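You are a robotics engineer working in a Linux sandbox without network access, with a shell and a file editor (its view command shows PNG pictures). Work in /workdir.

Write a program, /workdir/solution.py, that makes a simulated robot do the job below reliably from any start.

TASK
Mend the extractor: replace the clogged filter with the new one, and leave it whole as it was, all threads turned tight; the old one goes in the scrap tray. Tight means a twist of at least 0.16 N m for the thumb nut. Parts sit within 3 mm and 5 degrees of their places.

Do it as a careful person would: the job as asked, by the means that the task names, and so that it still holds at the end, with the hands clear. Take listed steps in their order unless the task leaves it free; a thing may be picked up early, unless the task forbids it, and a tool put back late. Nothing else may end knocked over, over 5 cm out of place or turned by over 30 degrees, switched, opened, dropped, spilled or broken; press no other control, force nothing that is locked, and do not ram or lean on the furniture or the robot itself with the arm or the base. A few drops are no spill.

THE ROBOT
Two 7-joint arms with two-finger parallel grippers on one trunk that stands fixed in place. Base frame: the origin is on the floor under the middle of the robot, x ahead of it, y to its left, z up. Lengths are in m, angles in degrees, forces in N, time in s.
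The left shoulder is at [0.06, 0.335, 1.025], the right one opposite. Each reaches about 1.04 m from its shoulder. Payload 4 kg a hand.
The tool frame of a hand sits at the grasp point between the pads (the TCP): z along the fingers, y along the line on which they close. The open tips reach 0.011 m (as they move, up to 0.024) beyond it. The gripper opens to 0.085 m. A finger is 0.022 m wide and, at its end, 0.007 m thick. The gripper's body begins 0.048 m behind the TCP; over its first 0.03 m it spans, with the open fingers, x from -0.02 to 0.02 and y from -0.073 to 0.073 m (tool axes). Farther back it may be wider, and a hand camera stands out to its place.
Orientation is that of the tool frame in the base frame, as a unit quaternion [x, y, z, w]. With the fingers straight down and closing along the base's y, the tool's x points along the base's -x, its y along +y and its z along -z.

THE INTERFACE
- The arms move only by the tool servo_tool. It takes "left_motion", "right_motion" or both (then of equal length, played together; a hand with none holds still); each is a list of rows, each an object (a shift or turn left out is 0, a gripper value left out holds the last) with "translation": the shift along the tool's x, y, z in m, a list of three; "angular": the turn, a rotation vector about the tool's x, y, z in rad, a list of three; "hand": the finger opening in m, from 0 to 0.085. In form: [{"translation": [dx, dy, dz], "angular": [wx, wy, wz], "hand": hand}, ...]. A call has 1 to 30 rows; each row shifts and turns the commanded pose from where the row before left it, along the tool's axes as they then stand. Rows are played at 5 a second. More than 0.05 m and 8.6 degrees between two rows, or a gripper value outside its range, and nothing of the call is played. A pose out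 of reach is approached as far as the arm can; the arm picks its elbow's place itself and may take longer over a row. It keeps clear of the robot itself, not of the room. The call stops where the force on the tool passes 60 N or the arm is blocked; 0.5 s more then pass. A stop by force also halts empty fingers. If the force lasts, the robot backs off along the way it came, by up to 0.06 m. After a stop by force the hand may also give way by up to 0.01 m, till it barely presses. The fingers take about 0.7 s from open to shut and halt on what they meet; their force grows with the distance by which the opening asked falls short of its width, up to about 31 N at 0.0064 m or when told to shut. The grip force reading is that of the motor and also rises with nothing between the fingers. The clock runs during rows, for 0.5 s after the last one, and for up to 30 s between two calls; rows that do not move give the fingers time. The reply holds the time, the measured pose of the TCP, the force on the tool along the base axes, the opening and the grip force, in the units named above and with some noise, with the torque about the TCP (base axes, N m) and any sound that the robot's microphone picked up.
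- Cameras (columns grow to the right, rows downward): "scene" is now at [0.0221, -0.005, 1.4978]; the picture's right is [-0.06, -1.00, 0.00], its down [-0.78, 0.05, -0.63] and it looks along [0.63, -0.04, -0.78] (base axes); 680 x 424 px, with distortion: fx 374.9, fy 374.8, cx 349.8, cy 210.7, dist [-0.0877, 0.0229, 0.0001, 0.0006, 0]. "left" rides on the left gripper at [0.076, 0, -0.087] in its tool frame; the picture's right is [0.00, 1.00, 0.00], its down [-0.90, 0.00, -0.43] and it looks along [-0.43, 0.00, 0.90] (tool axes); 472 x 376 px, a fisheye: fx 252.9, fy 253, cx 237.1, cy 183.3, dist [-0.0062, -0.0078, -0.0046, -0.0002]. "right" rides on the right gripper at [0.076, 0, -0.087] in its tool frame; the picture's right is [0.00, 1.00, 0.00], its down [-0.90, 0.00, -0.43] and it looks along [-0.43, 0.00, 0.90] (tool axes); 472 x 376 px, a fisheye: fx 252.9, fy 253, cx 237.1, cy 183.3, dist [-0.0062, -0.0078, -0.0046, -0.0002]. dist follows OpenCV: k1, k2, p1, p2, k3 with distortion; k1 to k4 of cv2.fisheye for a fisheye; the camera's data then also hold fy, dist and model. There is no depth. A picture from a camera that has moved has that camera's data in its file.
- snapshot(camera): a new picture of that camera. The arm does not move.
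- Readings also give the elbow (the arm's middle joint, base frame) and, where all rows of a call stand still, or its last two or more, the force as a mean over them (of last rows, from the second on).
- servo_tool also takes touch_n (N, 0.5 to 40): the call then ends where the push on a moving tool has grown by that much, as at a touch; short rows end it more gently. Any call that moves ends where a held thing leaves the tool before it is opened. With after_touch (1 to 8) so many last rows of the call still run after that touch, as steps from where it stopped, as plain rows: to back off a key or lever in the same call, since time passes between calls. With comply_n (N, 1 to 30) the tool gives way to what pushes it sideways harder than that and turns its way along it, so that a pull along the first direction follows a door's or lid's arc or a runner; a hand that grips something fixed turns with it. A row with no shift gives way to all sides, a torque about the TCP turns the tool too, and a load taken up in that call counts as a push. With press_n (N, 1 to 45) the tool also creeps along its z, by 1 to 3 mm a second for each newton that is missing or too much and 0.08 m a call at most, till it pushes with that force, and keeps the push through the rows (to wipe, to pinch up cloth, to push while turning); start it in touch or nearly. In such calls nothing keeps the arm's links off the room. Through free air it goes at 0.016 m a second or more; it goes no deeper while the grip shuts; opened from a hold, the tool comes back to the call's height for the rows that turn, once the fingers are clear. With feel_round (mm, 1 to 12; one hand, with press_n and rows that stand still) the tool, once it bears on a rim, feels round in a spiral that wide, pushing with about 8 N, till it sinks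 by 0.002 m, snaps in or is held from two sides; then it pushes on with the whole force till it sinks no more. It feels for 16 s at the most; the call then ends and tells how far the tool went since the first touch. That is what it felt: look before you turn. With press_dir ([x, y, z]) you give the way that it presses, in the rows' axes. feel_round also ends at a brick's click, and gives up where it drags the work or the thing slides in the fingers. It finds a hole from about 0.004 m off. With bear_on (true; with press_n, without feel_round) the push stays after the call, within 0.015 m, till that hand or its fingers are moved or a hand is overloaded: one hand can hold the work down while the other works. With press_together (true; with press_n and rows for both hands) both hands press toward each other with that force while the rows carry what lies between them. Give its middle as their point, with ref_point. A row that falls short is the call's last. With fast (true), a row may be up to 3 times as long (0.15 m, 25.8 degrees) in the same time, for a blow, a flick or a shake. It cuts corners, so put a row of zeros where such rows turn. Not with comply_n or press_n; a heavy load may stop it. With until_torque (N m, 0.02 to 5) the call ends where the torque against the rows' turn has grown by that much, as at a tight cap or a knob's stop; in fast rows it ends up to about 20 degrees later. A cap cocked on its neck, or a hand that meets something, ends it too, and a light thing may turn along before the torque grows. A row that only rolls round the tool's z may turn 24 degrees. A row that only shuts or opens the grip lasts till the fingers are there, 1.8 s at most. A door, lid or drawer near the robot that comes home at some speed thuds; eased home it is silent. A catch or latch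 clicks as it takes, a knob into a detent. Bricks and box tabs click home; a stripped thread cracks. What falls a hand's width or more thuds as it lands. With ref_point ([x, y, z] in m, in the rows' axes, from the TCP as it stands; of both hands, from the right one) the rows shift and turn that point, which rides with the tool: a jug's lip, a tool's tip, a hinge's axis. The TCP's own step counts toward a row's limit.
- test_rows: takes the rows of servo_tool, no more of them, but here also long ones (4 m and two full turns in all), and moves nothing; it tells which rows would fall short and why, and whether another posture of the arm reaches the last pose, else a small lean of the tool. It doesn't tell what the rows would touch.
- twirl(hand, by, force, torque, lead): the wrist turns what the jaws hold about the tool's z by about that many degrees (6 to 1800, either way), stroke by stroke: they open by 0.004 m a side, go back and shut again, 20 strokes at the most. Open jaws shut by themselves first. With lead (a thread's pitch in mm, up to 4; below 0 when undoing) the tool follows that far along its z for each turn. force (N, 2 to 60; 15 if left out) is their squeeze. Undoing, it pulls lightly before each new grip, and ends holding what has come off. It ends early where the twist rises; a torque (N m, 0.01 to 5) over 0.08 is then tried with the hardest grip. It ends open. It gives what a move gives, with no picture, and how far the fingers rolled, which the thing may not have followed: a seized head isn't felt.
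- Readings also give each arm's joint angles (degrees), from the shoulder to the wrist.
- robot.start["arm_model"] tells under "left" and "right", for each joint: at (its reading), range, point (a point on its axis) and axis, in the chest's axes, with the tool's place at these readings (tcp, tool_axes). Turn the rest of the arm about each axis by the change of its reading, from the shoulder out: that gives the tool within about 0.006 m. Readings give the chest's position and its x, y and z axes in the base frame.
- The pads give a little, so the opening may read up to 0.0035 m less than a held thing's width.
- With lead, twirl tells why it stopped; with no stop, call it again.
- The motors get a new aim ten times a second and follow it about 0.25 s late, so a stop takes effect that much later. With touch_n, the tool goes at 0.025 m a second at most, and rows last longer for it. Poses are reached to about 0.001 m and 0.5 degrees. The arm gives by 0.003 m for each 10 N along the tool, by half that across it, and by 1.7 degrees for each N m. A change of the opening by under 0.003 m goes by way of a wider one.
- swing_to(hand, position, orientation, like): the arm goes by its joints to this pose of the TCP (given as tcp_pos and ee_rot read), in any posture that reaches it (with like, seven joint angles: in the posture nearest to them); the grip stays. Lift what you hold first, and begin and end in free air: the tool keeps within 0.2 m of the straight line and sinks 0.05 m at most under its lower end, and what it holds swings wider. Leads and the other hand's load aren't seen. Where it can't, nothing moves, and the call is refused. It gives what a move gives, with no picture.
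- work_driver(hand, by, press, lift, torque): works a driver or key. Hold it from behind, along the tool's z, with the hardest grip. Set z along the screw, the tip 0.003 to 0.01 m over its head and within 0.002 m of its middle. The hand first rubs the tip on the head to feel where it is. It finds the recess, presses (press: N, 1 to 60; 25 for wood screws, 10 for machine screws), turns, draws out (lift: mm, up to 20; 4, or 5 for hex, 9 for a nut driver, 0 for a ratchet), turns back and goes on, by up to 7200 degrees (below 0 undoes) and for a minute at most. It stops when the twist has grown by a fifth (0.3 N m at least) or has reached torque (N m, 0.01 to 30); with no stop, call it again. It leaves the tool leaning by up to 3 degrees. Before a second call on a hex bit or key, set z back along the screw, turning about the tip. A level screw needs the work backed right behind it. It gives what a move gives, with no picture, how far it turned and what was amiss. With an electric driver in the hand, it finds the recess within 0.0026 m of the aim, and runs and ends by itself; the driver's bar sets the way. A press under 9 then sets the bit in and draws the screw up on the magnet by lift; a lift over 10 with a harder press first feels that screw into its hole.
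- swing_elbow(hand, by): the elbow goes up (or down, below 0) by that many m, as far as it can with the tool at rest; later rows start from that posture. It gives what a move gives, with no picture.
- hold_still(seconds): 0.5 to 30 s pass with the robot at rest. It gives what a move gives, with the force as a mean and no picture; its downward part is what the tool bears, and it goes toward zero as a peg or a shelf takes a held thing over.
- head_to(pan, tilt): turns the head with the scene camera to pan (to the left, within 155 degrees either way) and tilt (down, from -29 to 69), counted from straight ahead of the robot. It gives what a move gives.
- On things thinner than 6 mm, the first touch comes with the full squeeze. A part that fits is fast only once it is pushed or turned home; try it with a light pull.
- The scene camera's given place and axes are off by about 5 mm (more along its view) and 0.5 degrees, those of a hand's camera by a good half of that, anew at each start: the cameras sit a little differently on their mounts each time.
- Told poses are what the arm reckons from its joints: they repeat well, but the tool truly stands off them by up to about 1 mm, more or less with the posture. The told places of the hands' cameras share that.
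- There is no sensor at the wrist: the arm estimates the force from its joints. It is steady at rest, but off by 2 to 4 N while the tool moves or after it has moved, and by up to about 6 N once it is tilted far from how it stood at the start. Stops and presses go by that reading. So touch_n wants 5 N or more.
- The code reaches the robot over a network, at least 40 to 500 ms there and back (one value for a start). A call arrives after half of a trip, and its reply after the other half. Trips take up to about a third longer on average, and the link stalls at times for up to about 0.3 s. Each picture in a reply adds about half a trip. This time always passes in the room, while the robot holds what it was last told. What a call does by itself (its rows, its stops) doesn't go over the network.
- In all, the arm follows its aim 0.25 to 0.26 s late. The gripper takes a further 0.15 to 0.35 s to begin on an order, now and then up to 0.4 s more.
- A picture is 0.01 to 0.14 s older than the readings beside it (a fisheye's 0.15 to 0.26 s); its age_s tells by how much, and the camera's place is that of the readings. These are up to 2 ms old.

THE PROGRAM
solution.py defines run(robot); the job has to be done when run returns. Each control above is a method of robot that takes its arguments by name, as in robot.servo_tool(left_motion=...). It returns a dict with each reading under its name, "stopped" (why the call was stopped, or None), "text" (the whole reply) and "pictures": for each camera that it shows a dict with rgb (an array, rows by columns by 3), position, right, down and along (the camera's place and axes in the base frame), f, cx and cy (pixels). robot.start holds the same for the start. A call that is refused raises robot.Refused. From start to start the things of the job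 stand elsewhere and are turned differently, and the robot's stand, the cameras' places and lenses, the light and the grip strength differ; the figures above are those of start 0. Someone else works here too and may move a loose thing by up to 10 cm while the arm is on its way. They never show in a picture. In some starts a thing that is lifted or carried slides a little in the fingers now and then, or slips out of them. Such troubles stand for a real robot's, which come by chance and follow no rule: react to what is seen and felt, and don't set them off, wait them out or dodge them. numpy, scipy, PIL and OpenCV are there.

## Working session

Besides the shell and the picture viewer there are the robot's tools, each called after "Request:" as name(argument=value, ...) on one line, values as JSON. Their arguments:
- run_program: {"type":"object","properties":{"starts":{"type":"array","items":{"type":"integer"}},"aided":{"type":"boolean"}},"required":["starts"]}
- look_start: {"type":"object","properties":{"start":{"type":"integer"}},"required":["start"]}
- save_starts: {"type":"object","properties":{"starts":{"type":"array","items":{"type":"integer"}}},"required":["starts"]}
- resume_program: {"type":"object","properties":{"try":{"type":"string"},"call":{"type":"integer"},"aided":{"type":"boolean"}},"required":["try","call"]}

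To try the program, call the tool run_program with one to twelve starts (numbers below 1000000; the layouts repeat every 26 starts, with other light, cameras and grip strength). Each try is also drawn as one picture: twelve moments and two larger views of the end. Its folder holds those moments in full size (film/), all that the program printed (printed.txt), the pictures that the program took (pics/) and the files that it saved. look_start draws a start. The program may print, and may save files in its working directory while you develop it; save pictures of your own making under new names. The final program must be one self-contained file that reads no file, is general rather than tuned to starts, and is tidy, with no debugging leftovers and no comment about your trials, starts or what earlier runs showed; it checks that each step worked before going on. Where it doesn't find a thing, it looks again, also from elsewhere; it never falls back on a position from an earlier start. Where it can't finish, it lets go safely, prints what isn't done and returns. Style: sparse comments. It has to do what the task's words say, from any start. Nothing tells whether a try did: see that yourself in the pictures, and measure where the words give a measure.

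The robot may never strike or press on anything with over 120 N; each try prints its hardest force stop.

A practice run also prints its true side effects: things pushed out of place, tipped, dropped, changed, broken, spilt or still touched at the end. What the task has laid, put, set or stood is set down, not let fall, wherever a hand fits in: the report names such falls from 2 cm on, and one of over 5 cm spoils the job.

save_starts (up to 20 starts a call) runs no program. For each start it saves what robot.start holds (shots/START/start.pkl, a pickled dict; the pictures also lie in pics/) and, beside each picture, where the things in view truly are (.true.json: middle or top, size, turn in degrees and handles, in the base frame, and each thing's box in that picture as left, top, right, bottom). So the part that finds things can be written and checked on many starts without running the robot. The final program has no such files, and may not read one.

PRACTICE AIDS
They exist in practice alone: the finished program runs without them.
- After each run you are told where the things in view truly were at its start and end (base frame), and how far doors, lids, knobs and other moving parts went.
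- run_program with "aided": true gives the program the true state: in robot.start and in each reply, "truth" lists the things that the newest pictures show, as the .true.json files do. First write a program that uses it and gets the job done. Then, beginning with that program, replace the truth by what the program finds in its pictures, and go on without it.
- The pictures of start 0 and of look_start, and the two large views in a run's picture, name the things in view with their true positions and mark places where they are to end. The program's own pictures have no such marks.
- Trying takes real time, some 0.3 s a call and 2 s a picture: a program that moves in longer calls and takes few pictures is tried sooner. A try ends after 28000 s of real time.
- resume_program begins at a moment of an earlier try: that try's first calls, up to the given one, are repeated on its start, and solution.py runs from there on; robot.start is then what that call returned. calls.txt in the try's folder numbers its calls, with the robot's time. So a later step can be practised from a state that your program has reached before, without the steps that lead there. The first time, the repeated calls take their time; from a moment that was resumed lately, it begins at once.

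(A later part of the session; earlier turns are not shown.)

Request:
run_program(starts=[340,346,341,338,337,16,12,19], aided=true)

```text
start 340: the program ran to its end; ended at 728 s after 322 calls; force stops 0; side effects: none; picture: runs/039_start340/film.png
truly, at the start (base frame, m): new filter middle [0.706, -0.274, 0.752], turned 174.0 degrees; filter guard middle [0.698, -0.055, 0.83], turned -90.0 degrees; thumb nut middle [0.698, 0.018, 0.831], turned -90.0 degrees; thumb nut middle [0.698, -0.128, 0.831], turned -90.0 degrees; clogged filter middle [0.698, -0.055, 0.804], turned -90.0 degrees; scrap top [0.71, 0.158, 0.744], turned -96.0 degrees; scrap tray middle [0.71, 0.158, 0.755], turned -96.0 degrees; green lead middle [0.573, 0.422, 0.742]; fume extractor middle [0.698, -0.055, 0.787], turned -90.0 degrees; red lead middle [0.673, 0.422, 0.742]; pink mailer left inner wall middle [0.648, -0.49, 0.741], turned to -0.0 degrees (shut 90.0, open 0.0); pink mailer left wall top middle [0.648, -0.52, 0.741], turned to -0.0 degrees (shut 90.0, open 0.0); pink mailer left front ear middle [0.57, -0.56, 0.741], turned to -0.0 degrees (shut 90.0, open 0.0)
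truly, at the end (base frame, m): new filter middle [0.706, -0.274, 0.752], turned 174.0 degrees; filter guard middle [0.697, -0.056, 0.83], turned -91.0 degrees; thumb nut middle [0.698, 0.017, 0.831], turned -91.0 degrees; thumb nut middle [0.696, -0.129, 0.831], turned -72.0 degrees; clogged filter middle [0.697, -0.056, 0.804], turned -91.0 degrees; scrap top [0.71, 0.158, 0.744], turned -96.0 degrees; green lead middle [0.573, 0.422, 0.742]; green plug middle [0.551, 0.544, 0.746], turned -86.0 degrees; pink mailer left front ear middle [0.57, -0.56, 0.741], turned to -0.0 degrees (shut 90.0, open 0.0); green plug middle [0.595, 0.544, 0.746], turned -98.0 degrees; pink mailer left inner wall middle [0.648, -0.49, 0.741], turned to -0.0 degrees (shut 90.0, open 0.0); red lead middle [0.673, 0.422, 0.742]; pink mailer left wall top middle [0.648, -0.52, 0.741], turned to -0.0 degrees (shut 90.0, open 0.0); red plug middle [0.651, 0.544, 0.746], turned -82.0 degrees; pink mailer left outer wall middle [0.648, -0.551, 0.741], turned to -0.0 degrees (shut 90.0, open 0.0); pink mailer front wall middle [0.569, -0.665, 0.741], turned to 0.0 degrees (shut 90.0, open 0.0)
truly, parts that move: pink mailer left inner wall turns from 90 (shut) to 0 (open) degrees: -0 at the start, -0 to -0 on the way, -0 at the end; pink mailer left wall top turns from 90 (shut) to 0 (open) degrees: -0 at the start, -0 to -0 on the way, -0 at the end; pink mailer left front ear turns from 90 (shut) to 0 (open) degrees: -0 at the start, -0 to -0 on the way, -0 at the end; pink mailer left outer wall turns from 90 (shut) to 0 (open) degrees: -0 at the start, -0 to -0 on the way, -0 at the end; pink mailer front wall turns from 90 (shut) to 0 (open) degrees: 0 at the start, 0 to 0 on the way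, 0 at the end; pink mailer left back ear turns from 90 (shut) to 0 (open) degrees: 0 at the start, 0 to 0 on the way, 0 at the end
Done: find the parts.
Done: calibrate the right camera.
Done: calibrate the left camera.
Done: off.
DROP 0 right -> [([-85.9, -180.3, -69.0], 180)]
Done: find.
   True 100 s
DROP 1 right -> [([-84.9, -165.3, -69.0], 180)]
Done: find.
   True 99 s
Done: on.

start 346: the program ran to its end; ended at 841 s after 395 calls; force stops 0; side effects: none; picture: runs/039_start346/film.png
truly, at the start (base frame, m): new filter middle [0.643, -0.341, 0.752], turned -37.0 degrees; filter guard middle [0.698, -0.055, 0.83], turned -90.0 degrees; thumb nut middle [0.698, 0.018, 0.831], turned -90.0 degrees; thumb nut middle [0.698, -0.128, 0.831], turned -90.0 degrees; clogged filter middle [0.698, -0.055, 0.804], turned -90.0 degrees; scrap top [0.705, 0.133, 0.744], turned -89.0 degrees; fume extractor middle [0.698, -0.055, 0.787], turned -90.0 degrees; pink mailer left inner wall middle [0.648, -0.49, 0.741], turned to -0.0 degrees (shut 90.0, open 0.0); pink mailer left wall top middle [0.648, -0.52, 0.741], turned to -0.0 degrees (shut 90.0, open 0.0); pink mailer left front ear middle [0.57, -0.56, 0.741], turned to -0.0 degrees (shut 90.0, open 0.0); scrap tray middle [0.705, 0.133, 0.755], turned -89.0 degrees; pink mailer left outer wall middle [0.648, -0.551, 0.741], turned to -0.0 degrees (shut 90.0, open 0.0)
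truly, at the end (base frame, m): new filter middle [0.642, -0.341, 0.752], turned -37.0 degrees; filter guard middle [0.698, -0.056, 0.83], turned -90.0 degrees; thumb nut middle [0.698, 0.017, 0.831], turned -90.0 degrees; thumb nut middle [0.698, -0.129, 0.831], turned -123.0 degrees; clogged filter middle [0.698, -0.056, 0.804], turned -90.0 degrees; scrap top [0.705, 0.133, 0.744], turned -89.0 degrees; green lead middle [0.573, 0.422, 0.742]; green plug middle [0.551, 0.544, 0.746], turned -86.0 degrees; green plug middle [0.595, 0.544, 0.746], turned -98.0 degrees; pink mailer left front ear middle [0.57, -0.56, 0.741], turned to -0.0 degrees (shut 90.0, open 0.0); pink mailer left inner wall middle [0.648, -0.49, 0.741], turned to -0.0 degrees (shut 90.0, open 0.0); red lead middle [0.673, 0.422, 0.742]; pink mailer left wall top middle [0.648, -0.52, 0.741], turned to -0.0 degrees (shut 90.0, open 0.0); red plug middle [0.651, 0.544, 0.746], turned -82.0 degrees; pink mailer left outer wall middle [0.648, -0.551, 0.741], turned to -0.0 degrees (shut 90.0, open 0.0); red plug middle [0.695, 0.544, 0.746], turned -96.0 degrees
truly, parts that move: pink mailer left inner wall turns from 90 (shut) to 0 (open) degrees: -0 at the start, -0 to -0 on the way, -0 at the end; pink mailer left wall top turns from 90 (shut) to 0 (open) degrees: -0 at the start, -0 to -0 on the way, -0 at the end; pink mailer left front ear turns from 90 (shut) to 0 (open) degrees: -0 at the start, -0 to -0 on the way, -0 at the end; pink mailer left outer wall turns from 90 (shut) to 0 (open) degrees: -0 at the start, -0 to -0 on the way, -0 at the end; pink mailer front wall turns from 90 (shut) to 0 (open) degrees: 0 at the start, 0 to 0 on the way, 0 at the end; pink mailer left back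 ear turns from 90 (shut) to 0 (open) degrees: 0 at the start, 0 to 0 on the way, 0 at the end; pink mailer left lid wing turns from 90 (shut) to 0 (open) degrees: 0 at the start, 0 to 0 on the way, 0 at the end
Done: find the parts.
Done: calibrate the right camera.
Done: calibrate the left camera.
Done: off.
DROP 0 right -> [([-7.1, -201.6, -69.0], 0)]
Done: find.
   True 46 s
DROP 1 right -> [([28.9, -181.6, -65.0], 90)]
Done: find.
   True 88 s
DROP 2 right -> [([-34.1, -186.6, -69.0], 180)]
Trying to find: the fingers do not get down beside the thumb nut
Done: find.
   True 163 s
Done: on.

start 341: the program ran to its end; ended at 798 s after 325 calls; force stops 0; side effects: none; picture: runs/039_start341/film.png
truly, at the start (base frame, m): new filter middle [0.611, -0.206, 0.752], turned 24.0 degrees; filter guard middle [0.698, -0.005, 0.83], turned -90.0 degrees; thumb nut middle [0.698, 0.068, 0.831], turned -90.0 degrees; thumb nut middle [0.698, -0.078, 0.831], turned -90.0 degrees; clogged filter middle [0.698, -0.005, 0.804], turned -90.0 degrees; scrap top [0.651, 0.186, 0.744], turned -82.0 degrees; scrap tray middle [0.651, 0.186, 0.755], turned -82.0 degrees; fume extractor middle [0.698, -0.005, 0.787], turned -90.0 degrees; pink mailer left inner wall middle [0.648, -0.44, 0.741], turned to -0.0 degrees (shut 90.0, open 0.0); pink mailer left wall top middle [0.648, -0.47, 0.741], turned to -0.0 degrees (shut 90.0, open 0.0); pink mailer left front ear middle [0.57, -0.51, 0.741], turned to -0.0 degrees (shut 90.0, open 0.0); green lead middle [0.573, 0.472, 0.742]; pink mailer left outer wall middle [0.648, -0.501, 0.741], turned to -0.0 degrees (shut 90.0, open 0.0); red lead middle [0.673, 0.472, 0.742]
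truly, at the end (base frame, m): new filter middle [0.611, -0.206, 0.752], turned 24.0 degrees; filter guard middle [0.697, -0.004, 0.83], turned -89.0 degrees; thumb nut middle [0.697, 0.069, 0.831], turned 118.0 degrees; thumb nut middle [0.698, -0.077, 0.831], turned -89.0 degrees; clogged filter middle [0.697, -0.004, 0.804], turned -89.0 degrees; scrap top [0.651, 0.186, 0.744], turned -82.0 degrees; green lead middle [0.573, 0.472, 0.742]; pink mailer left front ear middle [0.57, -0.51, 0.741], turned to -0.0 degrees (shut 90.0, open 0.0); pink mailer left inner wall middle [0.648, -0.44, 0.741], turned to -0.0 degrees (shut 90.0, open 0.0); green plug middle [0.551, 0.594, 0.746], turned -86.0 degrees; pink mailer left wall top middle [0.648, -0.47, 0.741], turned to -0.0 degrees (shut 90.0, open 0.0); pink mailer left outer wall middle [0.648, -0.501, 0.741], turned to -0.0 degrees (shut 90.0, open 0.0); green plug middle [0.595, 0.594, 0.746], turned -98.0 degrees; pink mailer front wall middle [0.569, -0.615, 0.741], turned to 0.0 degrees (shut 90.0, open 0.0); red lead middle [0.673, 0.472, 0.742]; red plug middle [0.651, 0.594, 0.746], turned -82.0 degrees
truly, parts that move: pink mailer left inner wall turns from 90 (shut) to 0 (open) degrees: -0 at the start, -0 to -0 on the way, -0 at the end; pink mailer left wall top turns from 90 (shut) to 0 (open) degrees: -0 at the start, -0 to -0 on the way, -0 at the end; pink mailer left front ear turns from 90 (shut) to 0 (open) degrees: -0 at the start, -0 to -0 on the way, -0 at the end; pink mailer left outer wall turns from 90 (shut) to 0 (open) degrees: -0 at the start, -0 to -0 on the way, -0 at the end; pink mailer front wall turns from 90 (shut) to 0 (open) degrees: 0 at the start, 0 to 0 on the way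, 0 at the end; pink mailer left back ear turns from 90 (shut) to 0 (open) degrees: 0 at the start, 0 to 0 on the way, 0 at the end
Done: find the parts.
Done: calibrate the left camera.
Done: calibrate the right camera.
Done: off.
DROP 0 left -> [([-139.0, 85.5, -68.1], 180)]
Done: find.
   True 110 s
DROP 1 left -> [([-132.0, 81.5, -68.1], 180)]
Done: find.
   True 107 s
Trying to on: the left arm does not get where it should
Done: on.

start 338: the program ran to its end; ended at 868 s after 435 calls; force stops 0; side effects: none; picture: runs/039_start338/film.png
truly, at the start (base frame, m): new filter middle [0.57, -0.232, 0.752], turned 46.0 degrees; filter guard middle [0.648, 0.045, 0.83], turned -90.0 degrees; thumb nut middle [0.648, 0.118, 0.831], turned -90.0 degrees; thumb nut middle [0.648, -0.028, 0.831], turned -90.0 degrees; clogged filter middle [0.648, 0.045, 0.804], turned -90.0 degrees; scrap top [0.608, 0.272, 0.744], turned -86.0 degrees; scrap tray middle [0.608, 0.272, 0.755], turned -86.0 degrees; fume extractor middle [0.648, 0.045, 0.787], turned -90.0 degrees; green lead middle [0.523, 0.522, 0.742]; red lead middle [0.623, 0.522, 0.742]; pink mailer left inner wall middle [0.598, -0.39, 0.741], turned to -0.0 degrees (shut 90.0, open 0.0)
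truly, at the end (base frame, m): new filter middle [0.57, -0.232, 0.752], turned 46.0 degrees; filter guard middle [0.647, 0.044, 0.83], turned -91.0 degrees; thumb nut middle [0.648, 0.117, 0.831], turned -90.0 degrees; thumb nut middle [0.647, -0.029, 0.831], turned -22.0 degrees; clogged filter middle [0.647, 0.044, 0.804], turned -91.0 degrees; scrap top [0.608, 0.272, 0.744], turned -86.0 degrees; pink mailer left front ear middle [0.52, -0.46, 0.741], turned to -0.0 degrees (shut 90.0, open 0.0); green lead middle [0.523, 0.522, 0.742]; pink mailer left inner wall middle [0.598, -0.39, 0.741], turned to -0.0 degrees (shut 90.0, open 0.0); pink mailer left wall top middle [0.598, -0.42, 0.741], turned to -0.0 degrees (shut 90.0, open 0.0); pink mailer left outer wall middle [0.598, -0.451, 0.741], turned to -0.0 degrees (shut 90.0, open 0.0); pink mailer front wall middle [0.519, -0.565, 0.741], turned to 0.0 degrees (shut 90.0, open 0.0); scrap tray middle [0.608, 0.272, 0.755], turned -86.0 degrees; red lead middle [0.623, 0.522, 0.742]; pink mailer middle [0.598, -0.565, 0.741], turned -90.0 degrees; green plug middle [0.501, 0.644, 0.746], turned -86.0 degrees
truly, parts that move: pink mailer left inner wall turns from 90 (shut) to 0 (open) degrees: -0 at the start, -0 to -0 on the way, -0 at the end; pink mailer left front ear turns from 90 (shut) to 0 (open) degrees: -0 at the start, -0 to -0 on the way, -0 at the end; pink mailer left wall top turns from 90 (shut) to 0 (open) degrees: -0 at the start, -0 to -0 on the way, -0 at the end; pink mailer left outer wall turns from 90 (shut) to 0 (open) degrees: -0 at the start, -0 to -0 on the way, -0 at the end; pink mailer front wall turns from 90 (shut) to 0 (open) degrees: 0 at the start, 0 to 0 on the way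, 0 at the end; pink mailer left back ear turns from 90 (shut) to 0 (open) degrees: 0 at the start, 0 to 0 on the way, 0 at the end; pink mailer left lid wing turns from 90 (shut) to 0 (open) degrees: 0 at the start, 0 to 0 on the way, 0 at the end
Done: find the parts.
Done: calibrate the left camera.
Done: calibrate the right camera.
Done: off.
DROP 0 right -> [([3.6, -161.5, -69.2], 180)]
Trying to find: the fingers do not get down beside the thumb nut
Done: find.
   True 149 s
DROP 1 right -> [([-8.4, -214.5, -66.2], 44)]
Done: find.
   True 50 s
DROP 2 right -> [([-0.4, -175.5, -69.2], 180)]
Trying to find: the fingers do not get down beside the thumb nut
Done: find.
   True 153 s
Done: on.

start 337: the program ran to its end; ended at 713 s after 289 calls; force stops 0; side effects: none; picture: runs/039_start337/film.png
truly, at the start (base frame, m): new filter middle [0.736, -0.309, 0.752], turned 88.0 degrees; filter guard middle [0.698, -0.105, 0.83], turned -90.0 degrees; thumb nut middle [0.698, -0.032, 0.831], turned -90.0 degrees; thumb nut middle [0.698, -0.178, 0.831], turned -90.0 degrees; clogged filter middle [0.698, -0.105, 0.804], turned -90.0 degrees; scrap top [0.673, 0.096, 0.744], turned -95.0 degrees; scrap tray middle [0.673, 0.096, 0.755], turned -95.0 degrees; fume extractor middle [0.698, -0.105, 0.787], turned -90.0 degrees
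truly, at the end (base frame, m): new filter middle [0.737, -0.309, 0.752], turned 88.0 degrees; filter guard middle [0.697, -0.106, 0.83], turned -91.0 degrees; thumb nut middle [0.698, -0.033, 0.831], turned -90.0 degrees; thumb nut middle [0.697, -0.179, 0.831], turned -154.0 degrees; clogged filter middle [0.697, -0.106, 0.804], turned -91.0 degrees; scrap top [0.673, 0.096, 0.744], turned -95.0 degrees; green lead middle [0.573, 0.372, 0.742]; green plug middle [0.551, 0.494, 0.746], turned -86.0 degrees; green plug middle [0.595, 0.494, 0.746], turned -98.0 degrees; red plug middle [0.651, 0.494, 0.746], turned -82.0 degrees; red lead middle [0.673, 0.372, 0.742]; pink mailer left front ear middle [0.57, -0.609, 0.741], turned to -0.0 degrees (shut 90.0, open 0.0); pink mailer left inner wall middle [0.648, -0.54, 0.741], turned to -0.0 degrees (shut 90.0, open 0.0); red plug middle [0.695, 0.494, 0.746], turned -96.0 degrees; pink mailer left wall top middle [0.648, -0.57, 0.741], turned to -0.0 degrees (shut 90.0, open 0.0); pink mailer left outer wall middle [0.648, -0.601, 0.741], turned to -0.0 degrees (shut 90.0, open 0.0)
truly, parts that move: pink mailer left front ear turns from 90 (shut) to 0 (open) degrees: -0 at the start, -0 to -0 on the way, -0 at the end; pink mailer left inner wall turns from 90 (shut) to 0 (open) degrees: -0 at the start, -0 to -0 on the way, -0 at the end; pink mailer left wall top turns from 90 (shut) to 0 (open) degrees: -0 at the start, -0 to -0 on the way, -0 at the end; pink mailer left outer wall turns from 90 (shut) to 0 (open) degrees: -0 at the start, -0 to -0 on the way, -0 at the end; pink mailer left back ear turns from 90 (shut) to 0 (open) degrees: 0 at the start, 0 to 0 on the way, 0 at the end; pink mailer left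 lid wing turns from 90 (shut) to 0 (open) degrees: 0 at the start, 0 to 0 on the way, 0 at the end
Done: find the parts.
Done: calibrate the right camera.
Done: calibrate the left camera.
Done: off.
DROP 0 right -> [([-59.5, -165.8, -65.4], 90)]
Done: find.
   True 53 s
DROP 1 right -> [([-36.5, -234.8, -65.4], 90)]
Trying to find: the thumb nut is not seen in the fingers
Done: find.
   True 116 s
Done: on.

start 16: the program ran to its end; ended at 588 s after 309 calls; force stops 0; side effects: fx nut1 on the floor; picture: runs/039_start16/film.png
truly, at the start (base frame, m): new filter middle [0.714, -0.141, 0.752], turned 9.0 degrees; filter guard middle [0.698, 0.095, 0.83], turned -90.0 degrees; thumb nut middle [0.698, 0.168, 0.831], turned -90.0 degrees; thumb nut middle [0.698, 0.022, 0.831], turned -90.0 degrees; clogged filter middle [0.698, 0.095, 0.804], turned -90.0 degrees; scrap top [0.635, 0.276, 0.744], turned -91.0 degrees; scrap tray middle [0.635, 0.276, 0.755], turned -91.0 degrees; fume extractor middle [0.698, 0.095, 0.787], turned -90.0 degrees; pink mailer left inner wall middle [0.648, -0.34, 0.741], turned to -0.0 degrees (shut 90.0, open 0.0); pink mailer left wall top middle [0.648, -0.37, 0.741], turned to -0.0 degrees (shut 90.0, open 0.0); pink mailer left front ear middle [0.57, -0.41, 0.741], turned to -0.0 degrees (shut 90.0, open 0.0); pink mailer left outer wall middle [0.648, -0.401, 0.741], turned to -0.0 degrees (shut 90.0, open 0.0); green lead middle [0.573, 0.572, 0.742]; pink mailer left back ear middle [0.726, -0.41, 0.741], turned to 0.0 degrees (shut 90.0, open 0.0)
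truly, at the end (base frame, m): new filter middle [0.714, -0.141, 0.752], turned 9.0 degrees; filter guard middle [0.697, 0.094, 0.83], turned -91.0 degrees; thumb nut middle [0.698, 0.167, 0.831], turned -91.0 degrees; clogged filter middle [0.697, 0.094, 0.804], turned -91.0 degrees; scrap top [0.635, 0.276, 0.744], turned -91.0 degrees; fume extractor middle [0.697, 0.094, 0.787], turned -91.0 degrees; pink mailer left front ear middle [0.57, -0.41, 0.741], turned to -0.0 degrees (shut 90.0, open 0.0); leaflet middle [1.003, -0.031, 0.873], turned -103.0 degrees; pink mailer front wall middle [0.569, -0.515, 0.741], turned to 0.0 degrees (shut 90.0, open 0.0); scrap tray middle [0.635, 0.276, 0.755], turned -91.0 degrees; pink mailer left outer wall middle [0.648, -0.401, 0.741], turned to -0.0 degrees (shut 90.0, open 0.0); pink mailer left wall top middle [0.648, -0.37, 0.741], turned to -0.0 degrees (shut 90.0, open 0.0); pink mailer left inner wall middle [0.648, -0.34, 0.741], turned to -0.0 degrees (shut 90.0, open 0.0); pink mailer middle [0.648, -0.515, 0.741], turned -90.0 degrees; pink mailer right front ear middle [0.57, -0.621, 0.741], turned to -0.0 degrees (shut 90.0, open 0.0); pink mailer left back ear middle [0.726, -0.41, 0.741], turned to 0.0 degrees (shut 90.0, open 0.0)
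truly, parts that move: pink mailer left inner wall turns from 90 (shut) to 0 (open) degrees: -0 at the start, -0 to -0 on the way, -0 at the end; pink mailer left wall top turns from 90 (shut) to 0 (open) degrees: -0 at the start, -0 to -0 on the way, -0 at the end; pink mailer left front ear turns from 90 (shut) to 0 (open) degrees: -0 at the start, -0 to -0 on the way, -0 at the end; pink mailer left outer wall turns from 90 (shut) to 0 (open) degrees: -0 at the start, -0 to -0 on the way, -0 at the end; pink mailer left back ear turns from 90 (shut) to 0 (open) degrees: 0 at the start, 0 to 0 on the way, 0 at the end; pink mailer front wall turns from 90 (shut) to 0 (open) degrees: 0 at the start, 0 to 0 on the way, 0 at the end; pink mailer right front ear turns from 90 (shut) to 0 (open) degrees: -0 at the start, -0 to -0 on the way, -0 at the end
Done: find the parts.
Done: calibrate the left camera.
Done: calibrate the right camera.
Done: off.
DROP 0 left -> [([-503.1, -382.5, -804.3], 90)]
Trying to find: the thumb nut is not to be seen
Trying to find: the thumb nut is not to be seen
Trying to find: the thumb nut is not to be seen
Trying to find: the thumb nut is not to be seen
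Trying to find: the thumb nut is not to be seen
Trying to find: the thumb nut is not to be seen
Trying to find: the thumb nut is not to be seen
Trying to find: the thumb nut is not to be seen
Trying to find: the thumb nut is not to be seen
Trying to find: the thumb nut is not to be seen
Trying to find: the thumb nut is not to be seen
Trying to find: the thumb nut is not to be seen
   False 307 s

start 12: the program ran to its end; ended at 680 s after 388 calls; force stops 0; side effects: fx nut0 on the floor; picture: runs/039_start12/film.png
truly, at the start (base frame, m): new filter middle [0.641, -0.327, 0.752], turned -80.0 degrees; filter guard middle [0.598, -0.105, 0.83], turned -90.0 degrees; thumb nut middle [0.598, -0.032, 0.831], turned -90.0 degrees; thumb nut middle [0.598, -0.178, 0.831], turned -90.0 degrees; clogged filter middle [0.598, -0.105, 0.804], turned -90.0 degrees; scrap top [0.577, 0.078, 0.744], turned -92.0 degrees; scrap tray middle [0.577, 0.078, 0.755], turned -92.0 degrees; fume extractor middle [0.598, -0.105, 0.787], turned -90.0 degrees; green lead middle [0.473, 0.372, 0.742]; pink mailer left inner wall middle [0.548, -0.54, 0.741], turned to -0.0 degrees (shut 90.0, open 0.0); red lead middle [0.573, 0.372, 0.742]; pink mailer left wall top middle [0.548, -0.57, 0.741], turned to -0.0 degrees (shut 90.0, open 0.0)
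truly, at the end (base frame, m): new filter middle [0.641, -0.327, 0.752], turned -80.0 degrees; filter guard middle [0.597, -0.104, 0.83], turned -89.0 degrees; thumb nut middle [0.305, 2.647, 0.013], turned 87.0 degrees; thumb nut middle [0.598, -0.177, 0.831], turned -89.0 degrees; clogged filter middle [0.597, -0.104, 0.804], turned -89.0 degrees; scrap top [0.577, 0.078, 0.744], turned -92.0 degrees; fume extractor middle [0.597, -0.104, 0.787], turned -89.0 degrees; scrap tray middle [0.577, 0.078, 0.755], turned -92.0 degrees; green lead middle [0.473, 0.372, 0.742]; green plug middle [0.451, 0.494, 0.746], turned -86.0 degrees; green plug middle [0.495, 0.494, 0.746], turned -98.0 degrees; red lead middle [0.573, 0.372, 0.742]; red plug middle [0.551, 0.494, 0.746], turned -82.0 degrees; red plug middle [0.595, 0.494, 0.746], turned -96.0 degrees; leaflet middle [0.894, -0.057, 0.873], turned -84.0 degrees
truly, parts that move: pink mailer left inner wall turns from 90 (shut) to 0 (open) degrees: -0 at the start, -0 to -0 on the way, -0 at the end; pink mailer left wall top turns from 90 (shut) to 0 (open) degrees: -0 at the start, -0 to -0 on the way, -0 at the end; pink mailer left front ear turns from 90 (shut) to 0 (open) degrees: -0 at the start, -0 to -0 on the way, -0 at the end; pink mailer left outer wall turns from 90 (shut) to 0 (open) degrees: -0 at the start, -0 to -0 on the way, -0 at the end; pink mailer left back ear turns from 90 (shut) to 0 (open) degrees: 0 at the start, 0 to 0 on the way, 0 at the end; pink mailer front wall turns from 90 (shut) to 0 (open) degrees: 0 at the start, 0 to 0 on the way, 0 at the end
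Done: find the parts.
Done: calibrate the right camera.
Done: calibrate the left camera.
Done: off.
DROP 0 right -> [([-146.8, 19.5, -68.0], 180)]
Done: find.
   True 99 s
DROP 1 right -> [([-301.8, 2584.5, -804.0], 90)]
Trying to find: the thumb nut is not to be seen
Trying to find: the thumb nut is not to be seen
Trying to find: the thumb nut is not to be seen
Trying to find: the thumb nut is not to be seen
Trying to find: the thumb nut is not to be seen
Trying to find: the thumb nut is not to be seen
Trying to find: the thumb nut is not to be seen
Trying to find: the thumb nut is not to be seen
Trying to find: the thumb nut is not to be seen
Trying to find: the thumb nut is not to be seen
Trying to find: the thumb nut is not to be seen
Trying to find: the thumb nut is not to be seen
   False 264 s

start 19: the program ran to its end; ended at 463 s after 317 calls; force stops 0; side effects: none; picture: runs/039_start19/film.png
truly, at the start (base frame, m): new filter middle [0.552, -0.275, 0.752], turned 64.0 degrees; filter guard middle [0.598, -0.005, 0.83], turned -90.0 degrees; thumb nut middle [0.598, 0.068, 0.831], turned -90.0 degrees; thumb nut middle [0.598, -0.078, 0.831], turned -90.0 degrees; clogged filter middle [0.598, -0.005, 0.804], turned -90.0 degrees; scrap top [0.614, 0.221, 0.744], turned -90.0 degrees; scrap tray middle [0.614, 0.221, 0.755], turned -90.0 degrees; fume extractor middle [0.598, -0.005, 0.787], turned -90.0 degrees; green lead middle [0.473, 0.472, 0.742]; red lead middle [0.573, 0.472, 0.742]
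truly, at the end (base frame, m): new filter middle [0.552, -0.275, 0.752], turned 64.0 degrees; filter guard middle [0.597, -0.006, 0.83], turned -91.0 degrees; thumb nut middle [0.598, 0.067, 0.831], turned -91.0 degrees; thumb nut middle [0.807, -0.245, 0.753], turned 161.0 degrees; clogged filter middle [0.597, -0.006, 0.804], turned -91.0 degrees; scrap top [0.614, 0.221, 0.744], turned -90.0 degrees; fume extractor middle [0.597, -0.006, 0.787], turned -91.0 degrees; leaflet middle [0.895, -0.121, 0.873], turned -75.0 degrees; green lead middle [0.473, 0.472, 0.742]; red lead middle [0.573, 0.472, 0.742]; green plug middle [0.451, 0.594, 0.746], turned -86.0 degrees; pink mailer left inner wall middle [0.548, -0.44, 0.741], turned to -0.0 degrees (shut 90.0, open 0.0); green plug middle [0.495, 0.594, 0.746], turned -98.0 degrees; red plug middle [0.551, 0.594, 0.746], turned -82.0 degrees; pink mailer left wall top middle [0.548, -0.47, 0.741], turned to -0.0 degrees (shut 90.0, open 0.0); red plug middle [0.595, 0.594, 0.746], turned -96.0 degrees
truly, parts that move: pink mailer left front ear turns from 90 (shut) to 0 (open) degrees: -0 at the start, -0 to -0 on the way, -0 at the end; pink mailer left inner wall turns from 90 (shut) to 0 (open) degrees: -0 at the start, -0 to -0 on the way, -0 at the end; pink mailer left wall top turns from 90 (shut) to 0 (open) degrees: -0 at the start, -0 to -0 on the way, -0 at the end; pink mailer left outer wall turns from 90 (shut) to 0 (open) degrees: -0 at the start, -0 to -0 on the way, -0 at the end; pink mailer front wall turns from 90 (shut) to 0 (open) degrees: 0 at the start, 0 to 0 on the way, 0 at the end; pink mailer left back ear turns from 90 (shut) to 0 (open) degrees: 0 at the start, 0 to 0 on the way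, 0 at the end; pink mailer left lid wing turns from 90 (shut) to 0 (open) degrees: 0 at the start, 0 to 0 on the way, 0 at the end
Done: find the parts.
Done: calibrate the right camera.
Done: calibrate the left camera.
Done: off.
DROP 0 right -> [([210.8, -239.6, -64.1], 90)]
Trying to find: the thumb nut is not to be seen
Trying to find: the thumb nut is not to be seen
Trying to find: the thumb nut is not to be seen
Trying to find: the thumb nut is not to be seen
Trying to find: the thumb nut is not to be seen
Trying to find: the thumb nut is not to be seen
Trying to find: the thumb nut is not to be seen
Trying to find: the thumb nut is not to be seen
Trying to find: the thumb nut is not to be seen
Trying to find: the thumb nut is not to be seen
Trying to find: the thumb nut is not to be seen
Trying to find: the thumb nut is not to be seen
   False 214 s
```

```bash
cd /workdir && for r in 346 338 337 341; do echo "=== $r"; grep -B14 -A1 '!!' runs/039_start$r/log.txt | cut -c1-200; done
```

```text
=== 346
 533.9 #252     servo r 8  [731.7, -284.0, 876.1] q3,7 -47.9 -90.1 f [-0.7, 0.9, 0.3] tz -0.2 gap 0.0385 0.0  
 533.9 #252 locate right thumb nut
 540.5 #253     servo r 29  [732.1, -303.5, 875.8] q3,7 -48.5 78.4 f [1.3, 2.2, -1.7] tz 0.1 gap 0.0848 0.1  
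 541.5 #255   sight thumb nut [730.5, -271.2, 753.1] y90.8 t90.2 ['0.84/1.00'] others ['0.56', '0.55'] 28 ERR [-0.3, -0.2, 0.1] true yaw 0.0 tilt 90
 541.5 #255 pick right thumb nut
 544.1 #256     servo r 7  [730.5, -282.2, 876.6] q3,7 -27.0 68.3 f [1.6, -0.2, -0.6] tz -0.12 gap 0.048 0.1  
 549.0 #257     servo r 11 {'touch_n': 12} [730.5, -282.0, 777.4] q3,7 -28.4 60.7 f [2.3, -0.1, -0.4] tz -0.04 gap 0.048 0.1  
 549.8 #259   sight thumb nut [730.3, -271.8, 752.9] y90.9 t90.3 ['0.91/1.00'] others ['0.78', '0.78'] 28 ERR [-0.6, -0.8, -0.1] true yaw 0.0 tilt 90
 551.5 #260     servo r 2  [730.4, -283.0, 777.5] q3,7 -28.4 60.7 f [2.2, 0.8, -1.0] tz -0.09 gap 0.048 0.1  
 552.8 #261     servo r 3  [730.5, -282.9, 777.9] q3,7 -28.1 60.8 f [0.3, 0.8, 0.2] tz 0.11 gap 0.048 0.0  
 554.0 #262     servo r 3  [730.4, -283.1, 777.8] q3,7 -28.0 60.7 f [2.4, 1.4, 0.1] tz -0.03 gap 0.048 0.0  
 556.9 #263     servo r 13 {'touch_n': 7} [731.8, -282.6, 760.9] q3,7 -27.8 59.4 f [2.4, -1.2, 0.5] tz -0.12 gap 0.048 0.1 stopped in row 11 (right hand): touch 
 558.4 #264     servo r 6 {'touch_n': 7} [731.9, -282.8, 759.2] q3,7 -27.8 59.2 f [1.5, 0.2, -0.9] tz -0.09 gap 0.048 0.0 stopped in row 4 (right hand): touch 
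 559.8 #265     servo r 5 {'touch_n': 7} [732.1, -282.5, 758.6] q3,7 -27.7 59.6 f [2.0, 0.1, 0.3] tz -0.28 gap 0.048 0.0 stopped in row 4 (right hand): touch 
 559.8 #265 !! pick Setback('the fingers do not get down beside the thumb nut')
 559.8 #265 recover
=== 338
 277.5 #114     servo r 11 {'touch_n': 6} [682.4, -181.9, 747.6] q3,7 -44.4 -92.4 f [0.0, -2.2, -0.4] tz -0.04 gap 0.0253 35.9 stopped in row 11 (right hand): touch 
 278.6 #115 release right
 279.8 #116     servo r 1  [682.5, -181.7, 747.7] q3,7 -44.4 -92.3 f [0.0, -1.4, -1.2] tz -0.05 gap 0.038 0.1  
 281.9 #117     servo r 8  [682.1, -181.8, 875.4] q3,7 -46.5 -96.7 f [0.4, -2.3, -0.7] tz -0.26 gap 0.038 0.0  
 281.9 #117 locate right thumb nut
 288.5 #118     servo r 30  [682.5, -203.5, 875.9] q3,7 -58.6 60.8 f [-0.3, -1.3, 0.1] tz -0.16 gap 0.0847 0.0  
 289.2 #120   sight thumb nut [682.3, -170.4, 752.8] y88.9 t90.9 ['0.83/1.00'] others ['0.53', '0.53'] 28 ERR [0.1, 0.6, -0.0] true yaw 0.0 tilt 90
 289.2 #120 pick right thumb nut
 291.7 #121     servo r 7  [682.1, -181.5, 875.8] q3,7 -35.4 57.2 f [-0.4, 0.0, -0.3] tz -0.1 gap 0.0481 0.0  
 296.3 #122     servo r 11 {'touch_n': 12} [682.0, -181.9, 776.8] q3,7 -36.2 49.1 f [-1.9, -0.9, 0.1] tz 0.16 gap 0.0481 0.0  
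 297.1 #124   sight thumb nut [682.2, -172.3, 753.0] y90.7 t90.5 ['0.92/1.00'] others ['0.79', '0.78'] 28 ERR [0.3, -1.3, 0.0] true yaw 0.0 tilt 90
 298.5 #125     servo r 2  [681.9, -183.2, 777.8] q3,7 -36.3 49.5 f [-1.4, 0.7, -0.6] tz 0.19 gap 0.0481 0.1  
 301.3 #126     servo r 13 {'touch_n': 7} [683.2, -182.9, 759.7] q3,7 -36.0 48.1 f [-1.3, -1.8, 0.8] tz -0.25 gap 0.0481 0.1 stopped in row 11 (right hand): touch 
 302.8 #127     servo r 6 {'touch_n': 7} [683.9, -182.3, 759.0] q3,7 -36.0 48.6 f [-1.7, -2.0, 2.7] tz 0.09 gap 0.0481 0.1 stopped in row 5 (right hand): touch 
 302.8 #127 !! pick Setback('the fingers do not get down beside the thumb nut')
 302.8 #127 recover
--
 571.9 #280 release right
 573.0 #281     servo r 1  [670.0, -178.1, 749.5] q3,7 -82.8 75.8 f [0.5, -5.1, 0.2] tz 0.05 gap 0.0388 0.0  
 575.2 #282     servo r 8  [670.1, -178.3, 876.1] q3,7 -86.8 69.8 f [1.3, -4.4, -1.1] tz -0.08 gap 0.0388 0.1  
 575.2 #282 locate right thumb nut
 577.0 #283     servo r 6  [669.7, -203.3, 875.7] q3,7 -70.6 54.3 f [0.1, -0.5, -0.1] tz -0.04 gap 0.0847 0.0  
 577.7 #285   sight thumb nut [676.2, -170.9, 752.8] y87.2 t90.8 ['0.85/1.00'] others ['0.61', '0.61'] 28 ERR [0.8, 0.1, -0.0] true yaw -1.0 tilt 90
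 577.7 #285 pick right thumb nut
 580.1 #286     servo r 7  [675.9, -182.0, 875.7] q3,7 -45.9 53.7 f [-1.3, -0.5, -0.5] tz 0.01 gap 0.0481 0.0  
 584.8 #287     servo r 11 {'touch_n': 12} [675.5, -182.7, 777.6] q3,7 -46.9 45.1 f [0.0, -1.2, 0.9] tz -0.02 gap 0.0481 0.1  
 585.5 #289   sight thumb nut [675.9, -172.6, 752.9] y88.0 t90.3 ['0.90/1.00'] others ['0.81', '0.81'] 28 ERR [0.6, -1.6, -0.0] true yaw -1.0 tilt 90
 587.1 #290     servo r 2  [675.4, -183.6, 777.5] q3,7 -47.0 46.1 f [-0.5, -0.2, -0.2] tz -0.13 gap 0.0481 0.1  
 588.3 #291     servo r 3  [675.7, -183.7, 777.3] q3,7 -46.9 45.3 f [-0.8, 0.0, 0.1] tz -0.12 gap 0.0481 0.1  
 591.0 #292     servo r 13 {'touch_n': 7} [676.5, -182.7, 760.8] q3,7 -46.5 44.2 f [-1.0, -1.6, 1.5] tz 0.09 gap 0.0481 0.1 stopped in row 11 (right hand): touch 
 592.2 #293     servo r 6 {'touch_n': 7} [676.6, -183.5, 759.8] q3,7 -46.3 44.6 f [-0.6, -1.1, 0.1] tz -0.12 gap 0.0481 0.0 stopped in row 4 (right hand): touch 
 592.2 #293 !! pick Setback('the fingers do not get down beside the thumb nut')
 592.2 #293 recover
=== 337
 373.4 #148     servo r 4  [659.2, -379.7, 876.5] q3,7 -76.9 68.1 f [0.5, 0.2, -1.5] tz 0.07 gap 0.0848 0.2  
 374.4 #150   sight thumb nut [660.2, -349.0, 753.5] y-115.6 t88.7 ['0.78/1.00'] others ['0.58', '0.53'] 28 ERR [1.1, -0.9, 0.3] true yaw 156.0 tilt 90
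 374.4 #150 pick right thumb nut
 379.6 #151     servo r 17  [670.7, -342.6, 877.7] q3,7 6.4 -20.1 f [1.6, -4.5, -0.5] tz 0.41 gap 0.0479 0.1  
 384.5 #152     servo r 11 {'touch_n': 12} [669.2, -343.3, 779.3] q3,7 10.6 -14.3 f [2.3, -4.7, 1.0] tz 0.3 gap 0.0479 0.1  
 385.4 #154   sight thumb nut [660.8, -349.5, 753.5] y-114.8 t89.6 ['0.76/1.00'] others ['0.45', '0.44'] 28 ERR [1.6, -1.3, 0.4] true yaw 156.0 tilt 90
 387.4 #155     servo r 2  [670.5, -343.1, 779.5] q3,7 10.0 -14.6 f [2.1, -4.9, 0.3] tz 0.41 gap 0.0479 0.1  
 388.7 #156     servo r 3  [671.0, -342.8, 781.4] q3,7 9.9 -14.6 f [0.9, -4.4, 0.4] tz 0.35 gap 0.0479 0.0  
 392.0 #157     servo r 13 {'touch_n': 7} [671.1, -342.7, 751.5] q3,7 10.2 -13.4 f [2.0, -3.1, 0.6] tz 0.43 gap 0.0479 0.0  
 394.1 #158     servo r 1  [671.3, -343.2, 752.0] q3,7 10.4 -13.2 f [0.8, -3.5, -0.1] tz 0.38 gap 0.0257 28.7  
 394.1 #158 take_up right thumb nut
 395.8 #159     servo r 5 {'touch_n': 7} [671.2, -343.1, 764.1] q3,7 10.2 -13.4 f [1.6, -5.1, -0.8] tz 0.32 gap 0.0257 28.5  
 397.1 #160     servo r 3  [671.1, -343.3, 790.3] q3,7 10.5 -15.2 f [1.7, -3.6, -1.3] tz 0.09 gap 0.0257 29.3  
 398.0 #162   hold thumb nut change [0.0, 0.0, 0.0] [0.0, 0.0, 0.0] 0.44 76 [657.1, -345.5, 791.3] y16.0 t89.4 ERR [2.8, -1.1, 1.2] true yaw 156.0 tilt 90
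 398.0 #162 !! take_up Setback('the thumb nut is not seen in the fingers')
 398.0 #162 recover
=== 341
 578.0 #249 release left
 579.8 #250     servo l 1  [697.7, 67.6, 830.1] q3,7 36.9 -99.9 f [0.0, -0.5, 0.2] tz -0.04 gap 0.0387 0.0  
 579.8 #250 tighten left thumb nut
 579.8 #250 locate left guard
 581.5 #251     servo l 4  [696.8, 66.9, 872.7] q3,7 38.0 -101.0 f [1.4, -1.9, 1.0] tz -0.17 gap 0.0387 0.1  
 583.4 #252     servo l 3  [698.0, 9.0, 875.7] q3,7 33.8 -104.1 f [1.0, -1.3, 1.0] tz -0.03 gap 0.0851 0.1  
 584.4 #254   sight guard [697.8, -5.2, 821.3] y89.9 t0.0 ['0.77/0.88'] others ['0.53', '0.53'] 22 ERR [-0.1, -0.2, -0.7] true yaw -90.0 tilt 0
 588.2 #255     servo l 3  [698.1, 67.7, 875.1] q3,7 39.1 -100.0 f [0.7, -0.2, 1.7] tz 0.06 gap 0.0381 0.1  
 590.4 #256     servo l 4 {'touch_n': 12} [697.2, 67.2, 851.2] q3,7 37.2 -99.7 f [-0.2, -0.7, 2.6] tz -0.06 gap 0.0381 0.0  
 591.5 #258   sight thumb nut [697.7, 67.6, 845.2] y-0.0 t0.0 ['0.84/1.00'] others ['0.30', '0.28'] 10 ERR [-0.3, -0.4, -0.8] true yaw 150.0 tilt 0
 594.6 #259     servo l 9 {'touch_n': 7} [697.7, 67.0, 832.0] q3,7 37.2 -99.0 f [1.0, -1.7, 1.4] tz 0.12 gap 0.0381 0.0  
 598.4 #260     servo l 10  [696.0, 66.1, 831.5] q3,7 98.8 -175.5 f [1.1, -1.0, 0.9] tz 0.01 gap 0.0381 0.0  [('left hand out of reach, approached as far as the arm can', 'row 5 (row 5: joint 7 at its
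 599.4 #262   sight thumb nut [697.6, 67.8, 845.3] y-0.0 t0.0 ['0.83/1.00'] others ['0.32', '0.26'] 10 ERR [-0.4, -0.2, -0.7] true yaw 150.0 tilt 0
 601.0 #263     servo l 17  [694.9, 64.9, 831.8] q3,7 98.8 -175.5 f [0.3, -1.6, 1.7] tz -0.02 gap 0.0381 0.1  [('left hand out of reach, approached as far as the arm can', 'row 1 (row 1: joint 7 at it
 601.0 #263 !! tighten Setback('the left arm does not get where it should')
 601.0 #263 recover
```

```bash
cd /workdir && cat build.sh && ls dev | head -100 && wc -l src/*.py && diff -r src dev/src_037 | head -200
```

```text
#!/bin/bash
cd /workdir; cat src/a_vision.py src/b_arm.py src/c_job.py > dev/sol.py
grep -v DBG dev/sol.py > solution.py; [ "$1" = final ] || cat src/z_debug.py >> solution.py
python -m py_compile solution.py && wc -l solution.py
col.py
ed.py
final_030.py
final_036.py
final_037.py
lg.sh
lib0.py
lib1.py
m.png
m2.png
meas.py
mnt.py
mont.py
mp.py
ov.py
ov0.png
ov1.png
ov2.png
rp.py
sol.py
src_013
src_014
src_015
src_020
src_023
src_025
src_027
src_029
src_036
src_037
t1.py
t2.py
t20.py
t21.py
t22.py
t23.py
t24.py
t3.py
t30.py
t31.py
t32.py
t33.py
t34.py
t35.py
t36.py
t37.py
t38.py
t39.py
t4.py
t40.py
t41.py
t42.py
t43.py
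t44.py
t45.py
t46.py
t47.py
t48.py
t49.py
t5.py
t50.py
t51.py
t52.py
t53.py
t54.out
t54.py
t55.py
t56.py
t57.py
t58.py
t59.py
t6.py
t60.py
t61.pkl
t61.py
t62.py
t63.py
t64.py
t65.out
t65.py
t7.py
t70.py
t8.py
t9.py
top.py
z_drop.py
z_drop2.py
z_far.py
z_lean.py
z_torque.py
z_torque2.py
z_torque3.py
  486 src/a_vision.py
  174 src/b_arm.py
 1023 src/c_job.py
   87 src/z_debug.py
 1770 total
diff -r src/b_arm.py dev/src_037/b_arm.py
30c30
<     """Outermost points of the fingers, the gripper's body, its camera and the wrist."""
---
>     """Outermost points of the fingers, the gripper's body and its camera."""
34,35c34
<     points = [grid((x - hx, x, x + hx), (-hy, -gap / 2, gap / 2, hy), z) for x, hx, hy, z in blocks]
<     return np.vstack(points + [circle(UP, 0.045, ANY, -z, n=12)[:, :3] for z in np.arange(0.125, 0.23, 0.02)])
---
>     return np.vstack([grid((x - hx, x, x + hx), (-hy, -gap / 2, gap / 2, hy), z) for x, hx, hy, z in blocks])
74,78d72
< 
<     def leaned_in(self, pose):
<         """The pose, its wrist tipped toward the shoulder by up to 3 degrees if it is out of reach."""
<         turn = np.cross(UP, self.drawn_in(pose).p - pose.p) / WRIST
<         return Pose(pose.p, from_vec(turn / max(flat(turn) / np.radians(3), 1)) @ pose.R)
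diff -r src/c_job.py dev/src_037/c_job.py
125c125,127
<             askew = abs(axis @ down(turn)[:, 1])
---
>             closing = down(turn)[:, 1]
>             askew = abs(axis @ closing)
>             cost = 10 * min(askew, 1 - askew ** 2) + sum(4 * (g.R[:, 1] @ closing) ** 20 for g in self.failed_grasps)
129,131c131
<                 failures = sum((g.R[:, 1] @ R[:, 1] * (g.R[:, 2] @ R[:, 2])) ** 20 for g in self.failed_grasps)
<                 cost = 10 * min(askew, 1 - askew ** 2) + 6 * failures + abs(lean) / 20
<                 yield pose, cost + Pose(foot, self.righted(pose.inv() @ place)).tilt / 5
---
>                 yield pose, cost + abs(lean) / 20 + Pose(foot, self.righted(pose.inv() @ place)).tilt / 5
738,739c738
<             above = self.placing(arm, target, self.turns(part), yaw).moved(drop * UP)
<             return (arm.leaned_in(above) if part in self.nuts else above).moved(-drop * UP)
---
>             return self.placing(arm, target, self.turns(part), yaw)
810c809
<         arm.settle(arm.leaned_in(Pose(nut.pose.p + nut.depth * UP, down(yaw))), 0.0008)
---
>         arm.settle(Pose(nut.pose.p + nut.depth * UP, down(yaw)), 0.0008)
817c816
<             above = arm.leaned_in(Pose(before + 0.006 * UP, down(yaw)))
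---
>             above = Pose(before + 0.006 * UP, down(yaw))
824c823
<         arm.settle(arm.leaned_in(Pose(nut.pose.p + 0.004 * UP, down(yaw))), 0.0015)
---
>         arm.settle(Pose(nut.pose.p + 0.004 * UP, down(yaw)), 0.0015)
872c871
<         arm.go(arm.leaned_in(above), step=0.01)
---
>         arm.go(above, step=0.01)
988c987
<         for _ in range(12):
---
>         for _ in range(8):
```

```bash
cd /workdir && ./build.sh final && cp solution.py dev/final_040.py && cp -r src dev/src_040 && tail -60 solution.py && grep -n "#" solution.py | head -40
```

```text
1681 solution.py
    # -------- the whole

    def recover(self):
        """Empty the hands without letting anything fall, and lift them."""
        for arm in self.arms:
            for attempt in range(4):
                try:
                    if not arm.load and arm.gap < NUT_OPEN - 0.005:
                        arm.grip(min(arm.gap + 0.014, NUT_OPEN))
                    if arm.cramped:
                        self.rest(arm)
                    if arm.load and attempt < 2:
                        arm.grip(0.0)
                        self.put_aside(arm)
                    elif arm.load:
                        arm.load.fell = True
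                        arm.feel_down(self.table)
                        self.release(arm)
                    self.rise(arm)
                    break
                except (Setback, self.robot.Refused) as trouble:
                    print(f'While clearing the {arm.side} hand: {trouble}')

    def persist(self, aim, step, *arguments):
        for _ in range(12):
            try:
                if step(*arguments):
                    print(f'Done: {aim}.')
                    return True
            except (Setback, self.robot.Refused) as trouble:
                print(f'Trying to {aim}: {trouble}')
                self.recover()
        return False

    def steps(self):
        yield 'find the parts', self.survey
        first = min(self.arms, key=lambda arm: min(flat(nut.pose.p - arm.shoulder) for nut in self.nuts))
        for arm in sorted(self.arms, key=lambda arm: arm is not first):
            yield f'calibrate the {arm.side} camera', self.calibrate, arm
        self.nuts.sort(key=lambda nut: -nut.pose.p[1])
        for side, nut in zip(('left', 'right'), self.nuts):
            yield f'take off the {side} thumb nut', self.take_nut_off, nut
        yield 'take off the guard', self.take_guard_off
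        yield 'put the clogged filter in the scrap tray', self.scrap_old_filter
        yield 'fit the new filter', self.fit_new_filter
        yield 'fit the guard', self.fit_guard
        for side, nut in zip(('right', 'left'), self.nuts[::-1]):
            yield f'fit and tighten the {side} thumb nut', self.fit_nut, nut
        yield 'see that the clogged filter is still in the scrap tray', self.scrap_old_filter


def run(robot):
    job = Job(robot)
    for aim, *step in job.steps():
        if not job.persist(aim, *step):
            print(f'Not done: could not {aim}; the later steps are left undone too.')
            break
    job.recover()
    for arm in job.arms:
        job.persist(f'clear the {arm.side} hand', lambda: job.rest(arm) or True)
12:# The extractor's measures (m).
27:# ---------------------------------------------------------------- geometry
93:# ---------------------------------------------------------------- pictures
173:# ---------------------------------------------------------------- the parts' edges
174:# A part's frame has its origin in the middle of its top face, z up and x along the line of the
175:# studs. Edges run anticlockwise; an edge's key is the way the colour changes from its left to its
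176:# right (zero: any way).
290:# ---------------------------------------------------------------- finding and fitting
489:# ---------------------------------------------------------------- an arm
490:# Poses of a hand are those of its fingertips.
663:# ---------------------------------------------------------------- the parts
814:# ---------------------------------------------------------------- the job
824:# A filter with one edge on the floor of the recess and its underside on the rim.
849:    # -------- moving about
900:        # A leaning wrist keeps away from the back of the bench and from the other arm.
918:    # -------- seeing
936:            # The rim of the recess has a filter's outline too, and the cards at the back show the parts.
1103:            # By its edges alone, a pleat can pass for a filter's end.
1141:        # The dark filter's outline shows only against the bare bench.
1145:    # -------- getting ready
1223:    # -------- picking and placing
1429:    # -------- the nuts
1518:                # The twist is only estimated, so a tight nut is pinched up further, or till the fingers slip.
1537:    # -------- the steps; each tells whether its aim is seen to be reached
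1622:    # -------- the whole
```

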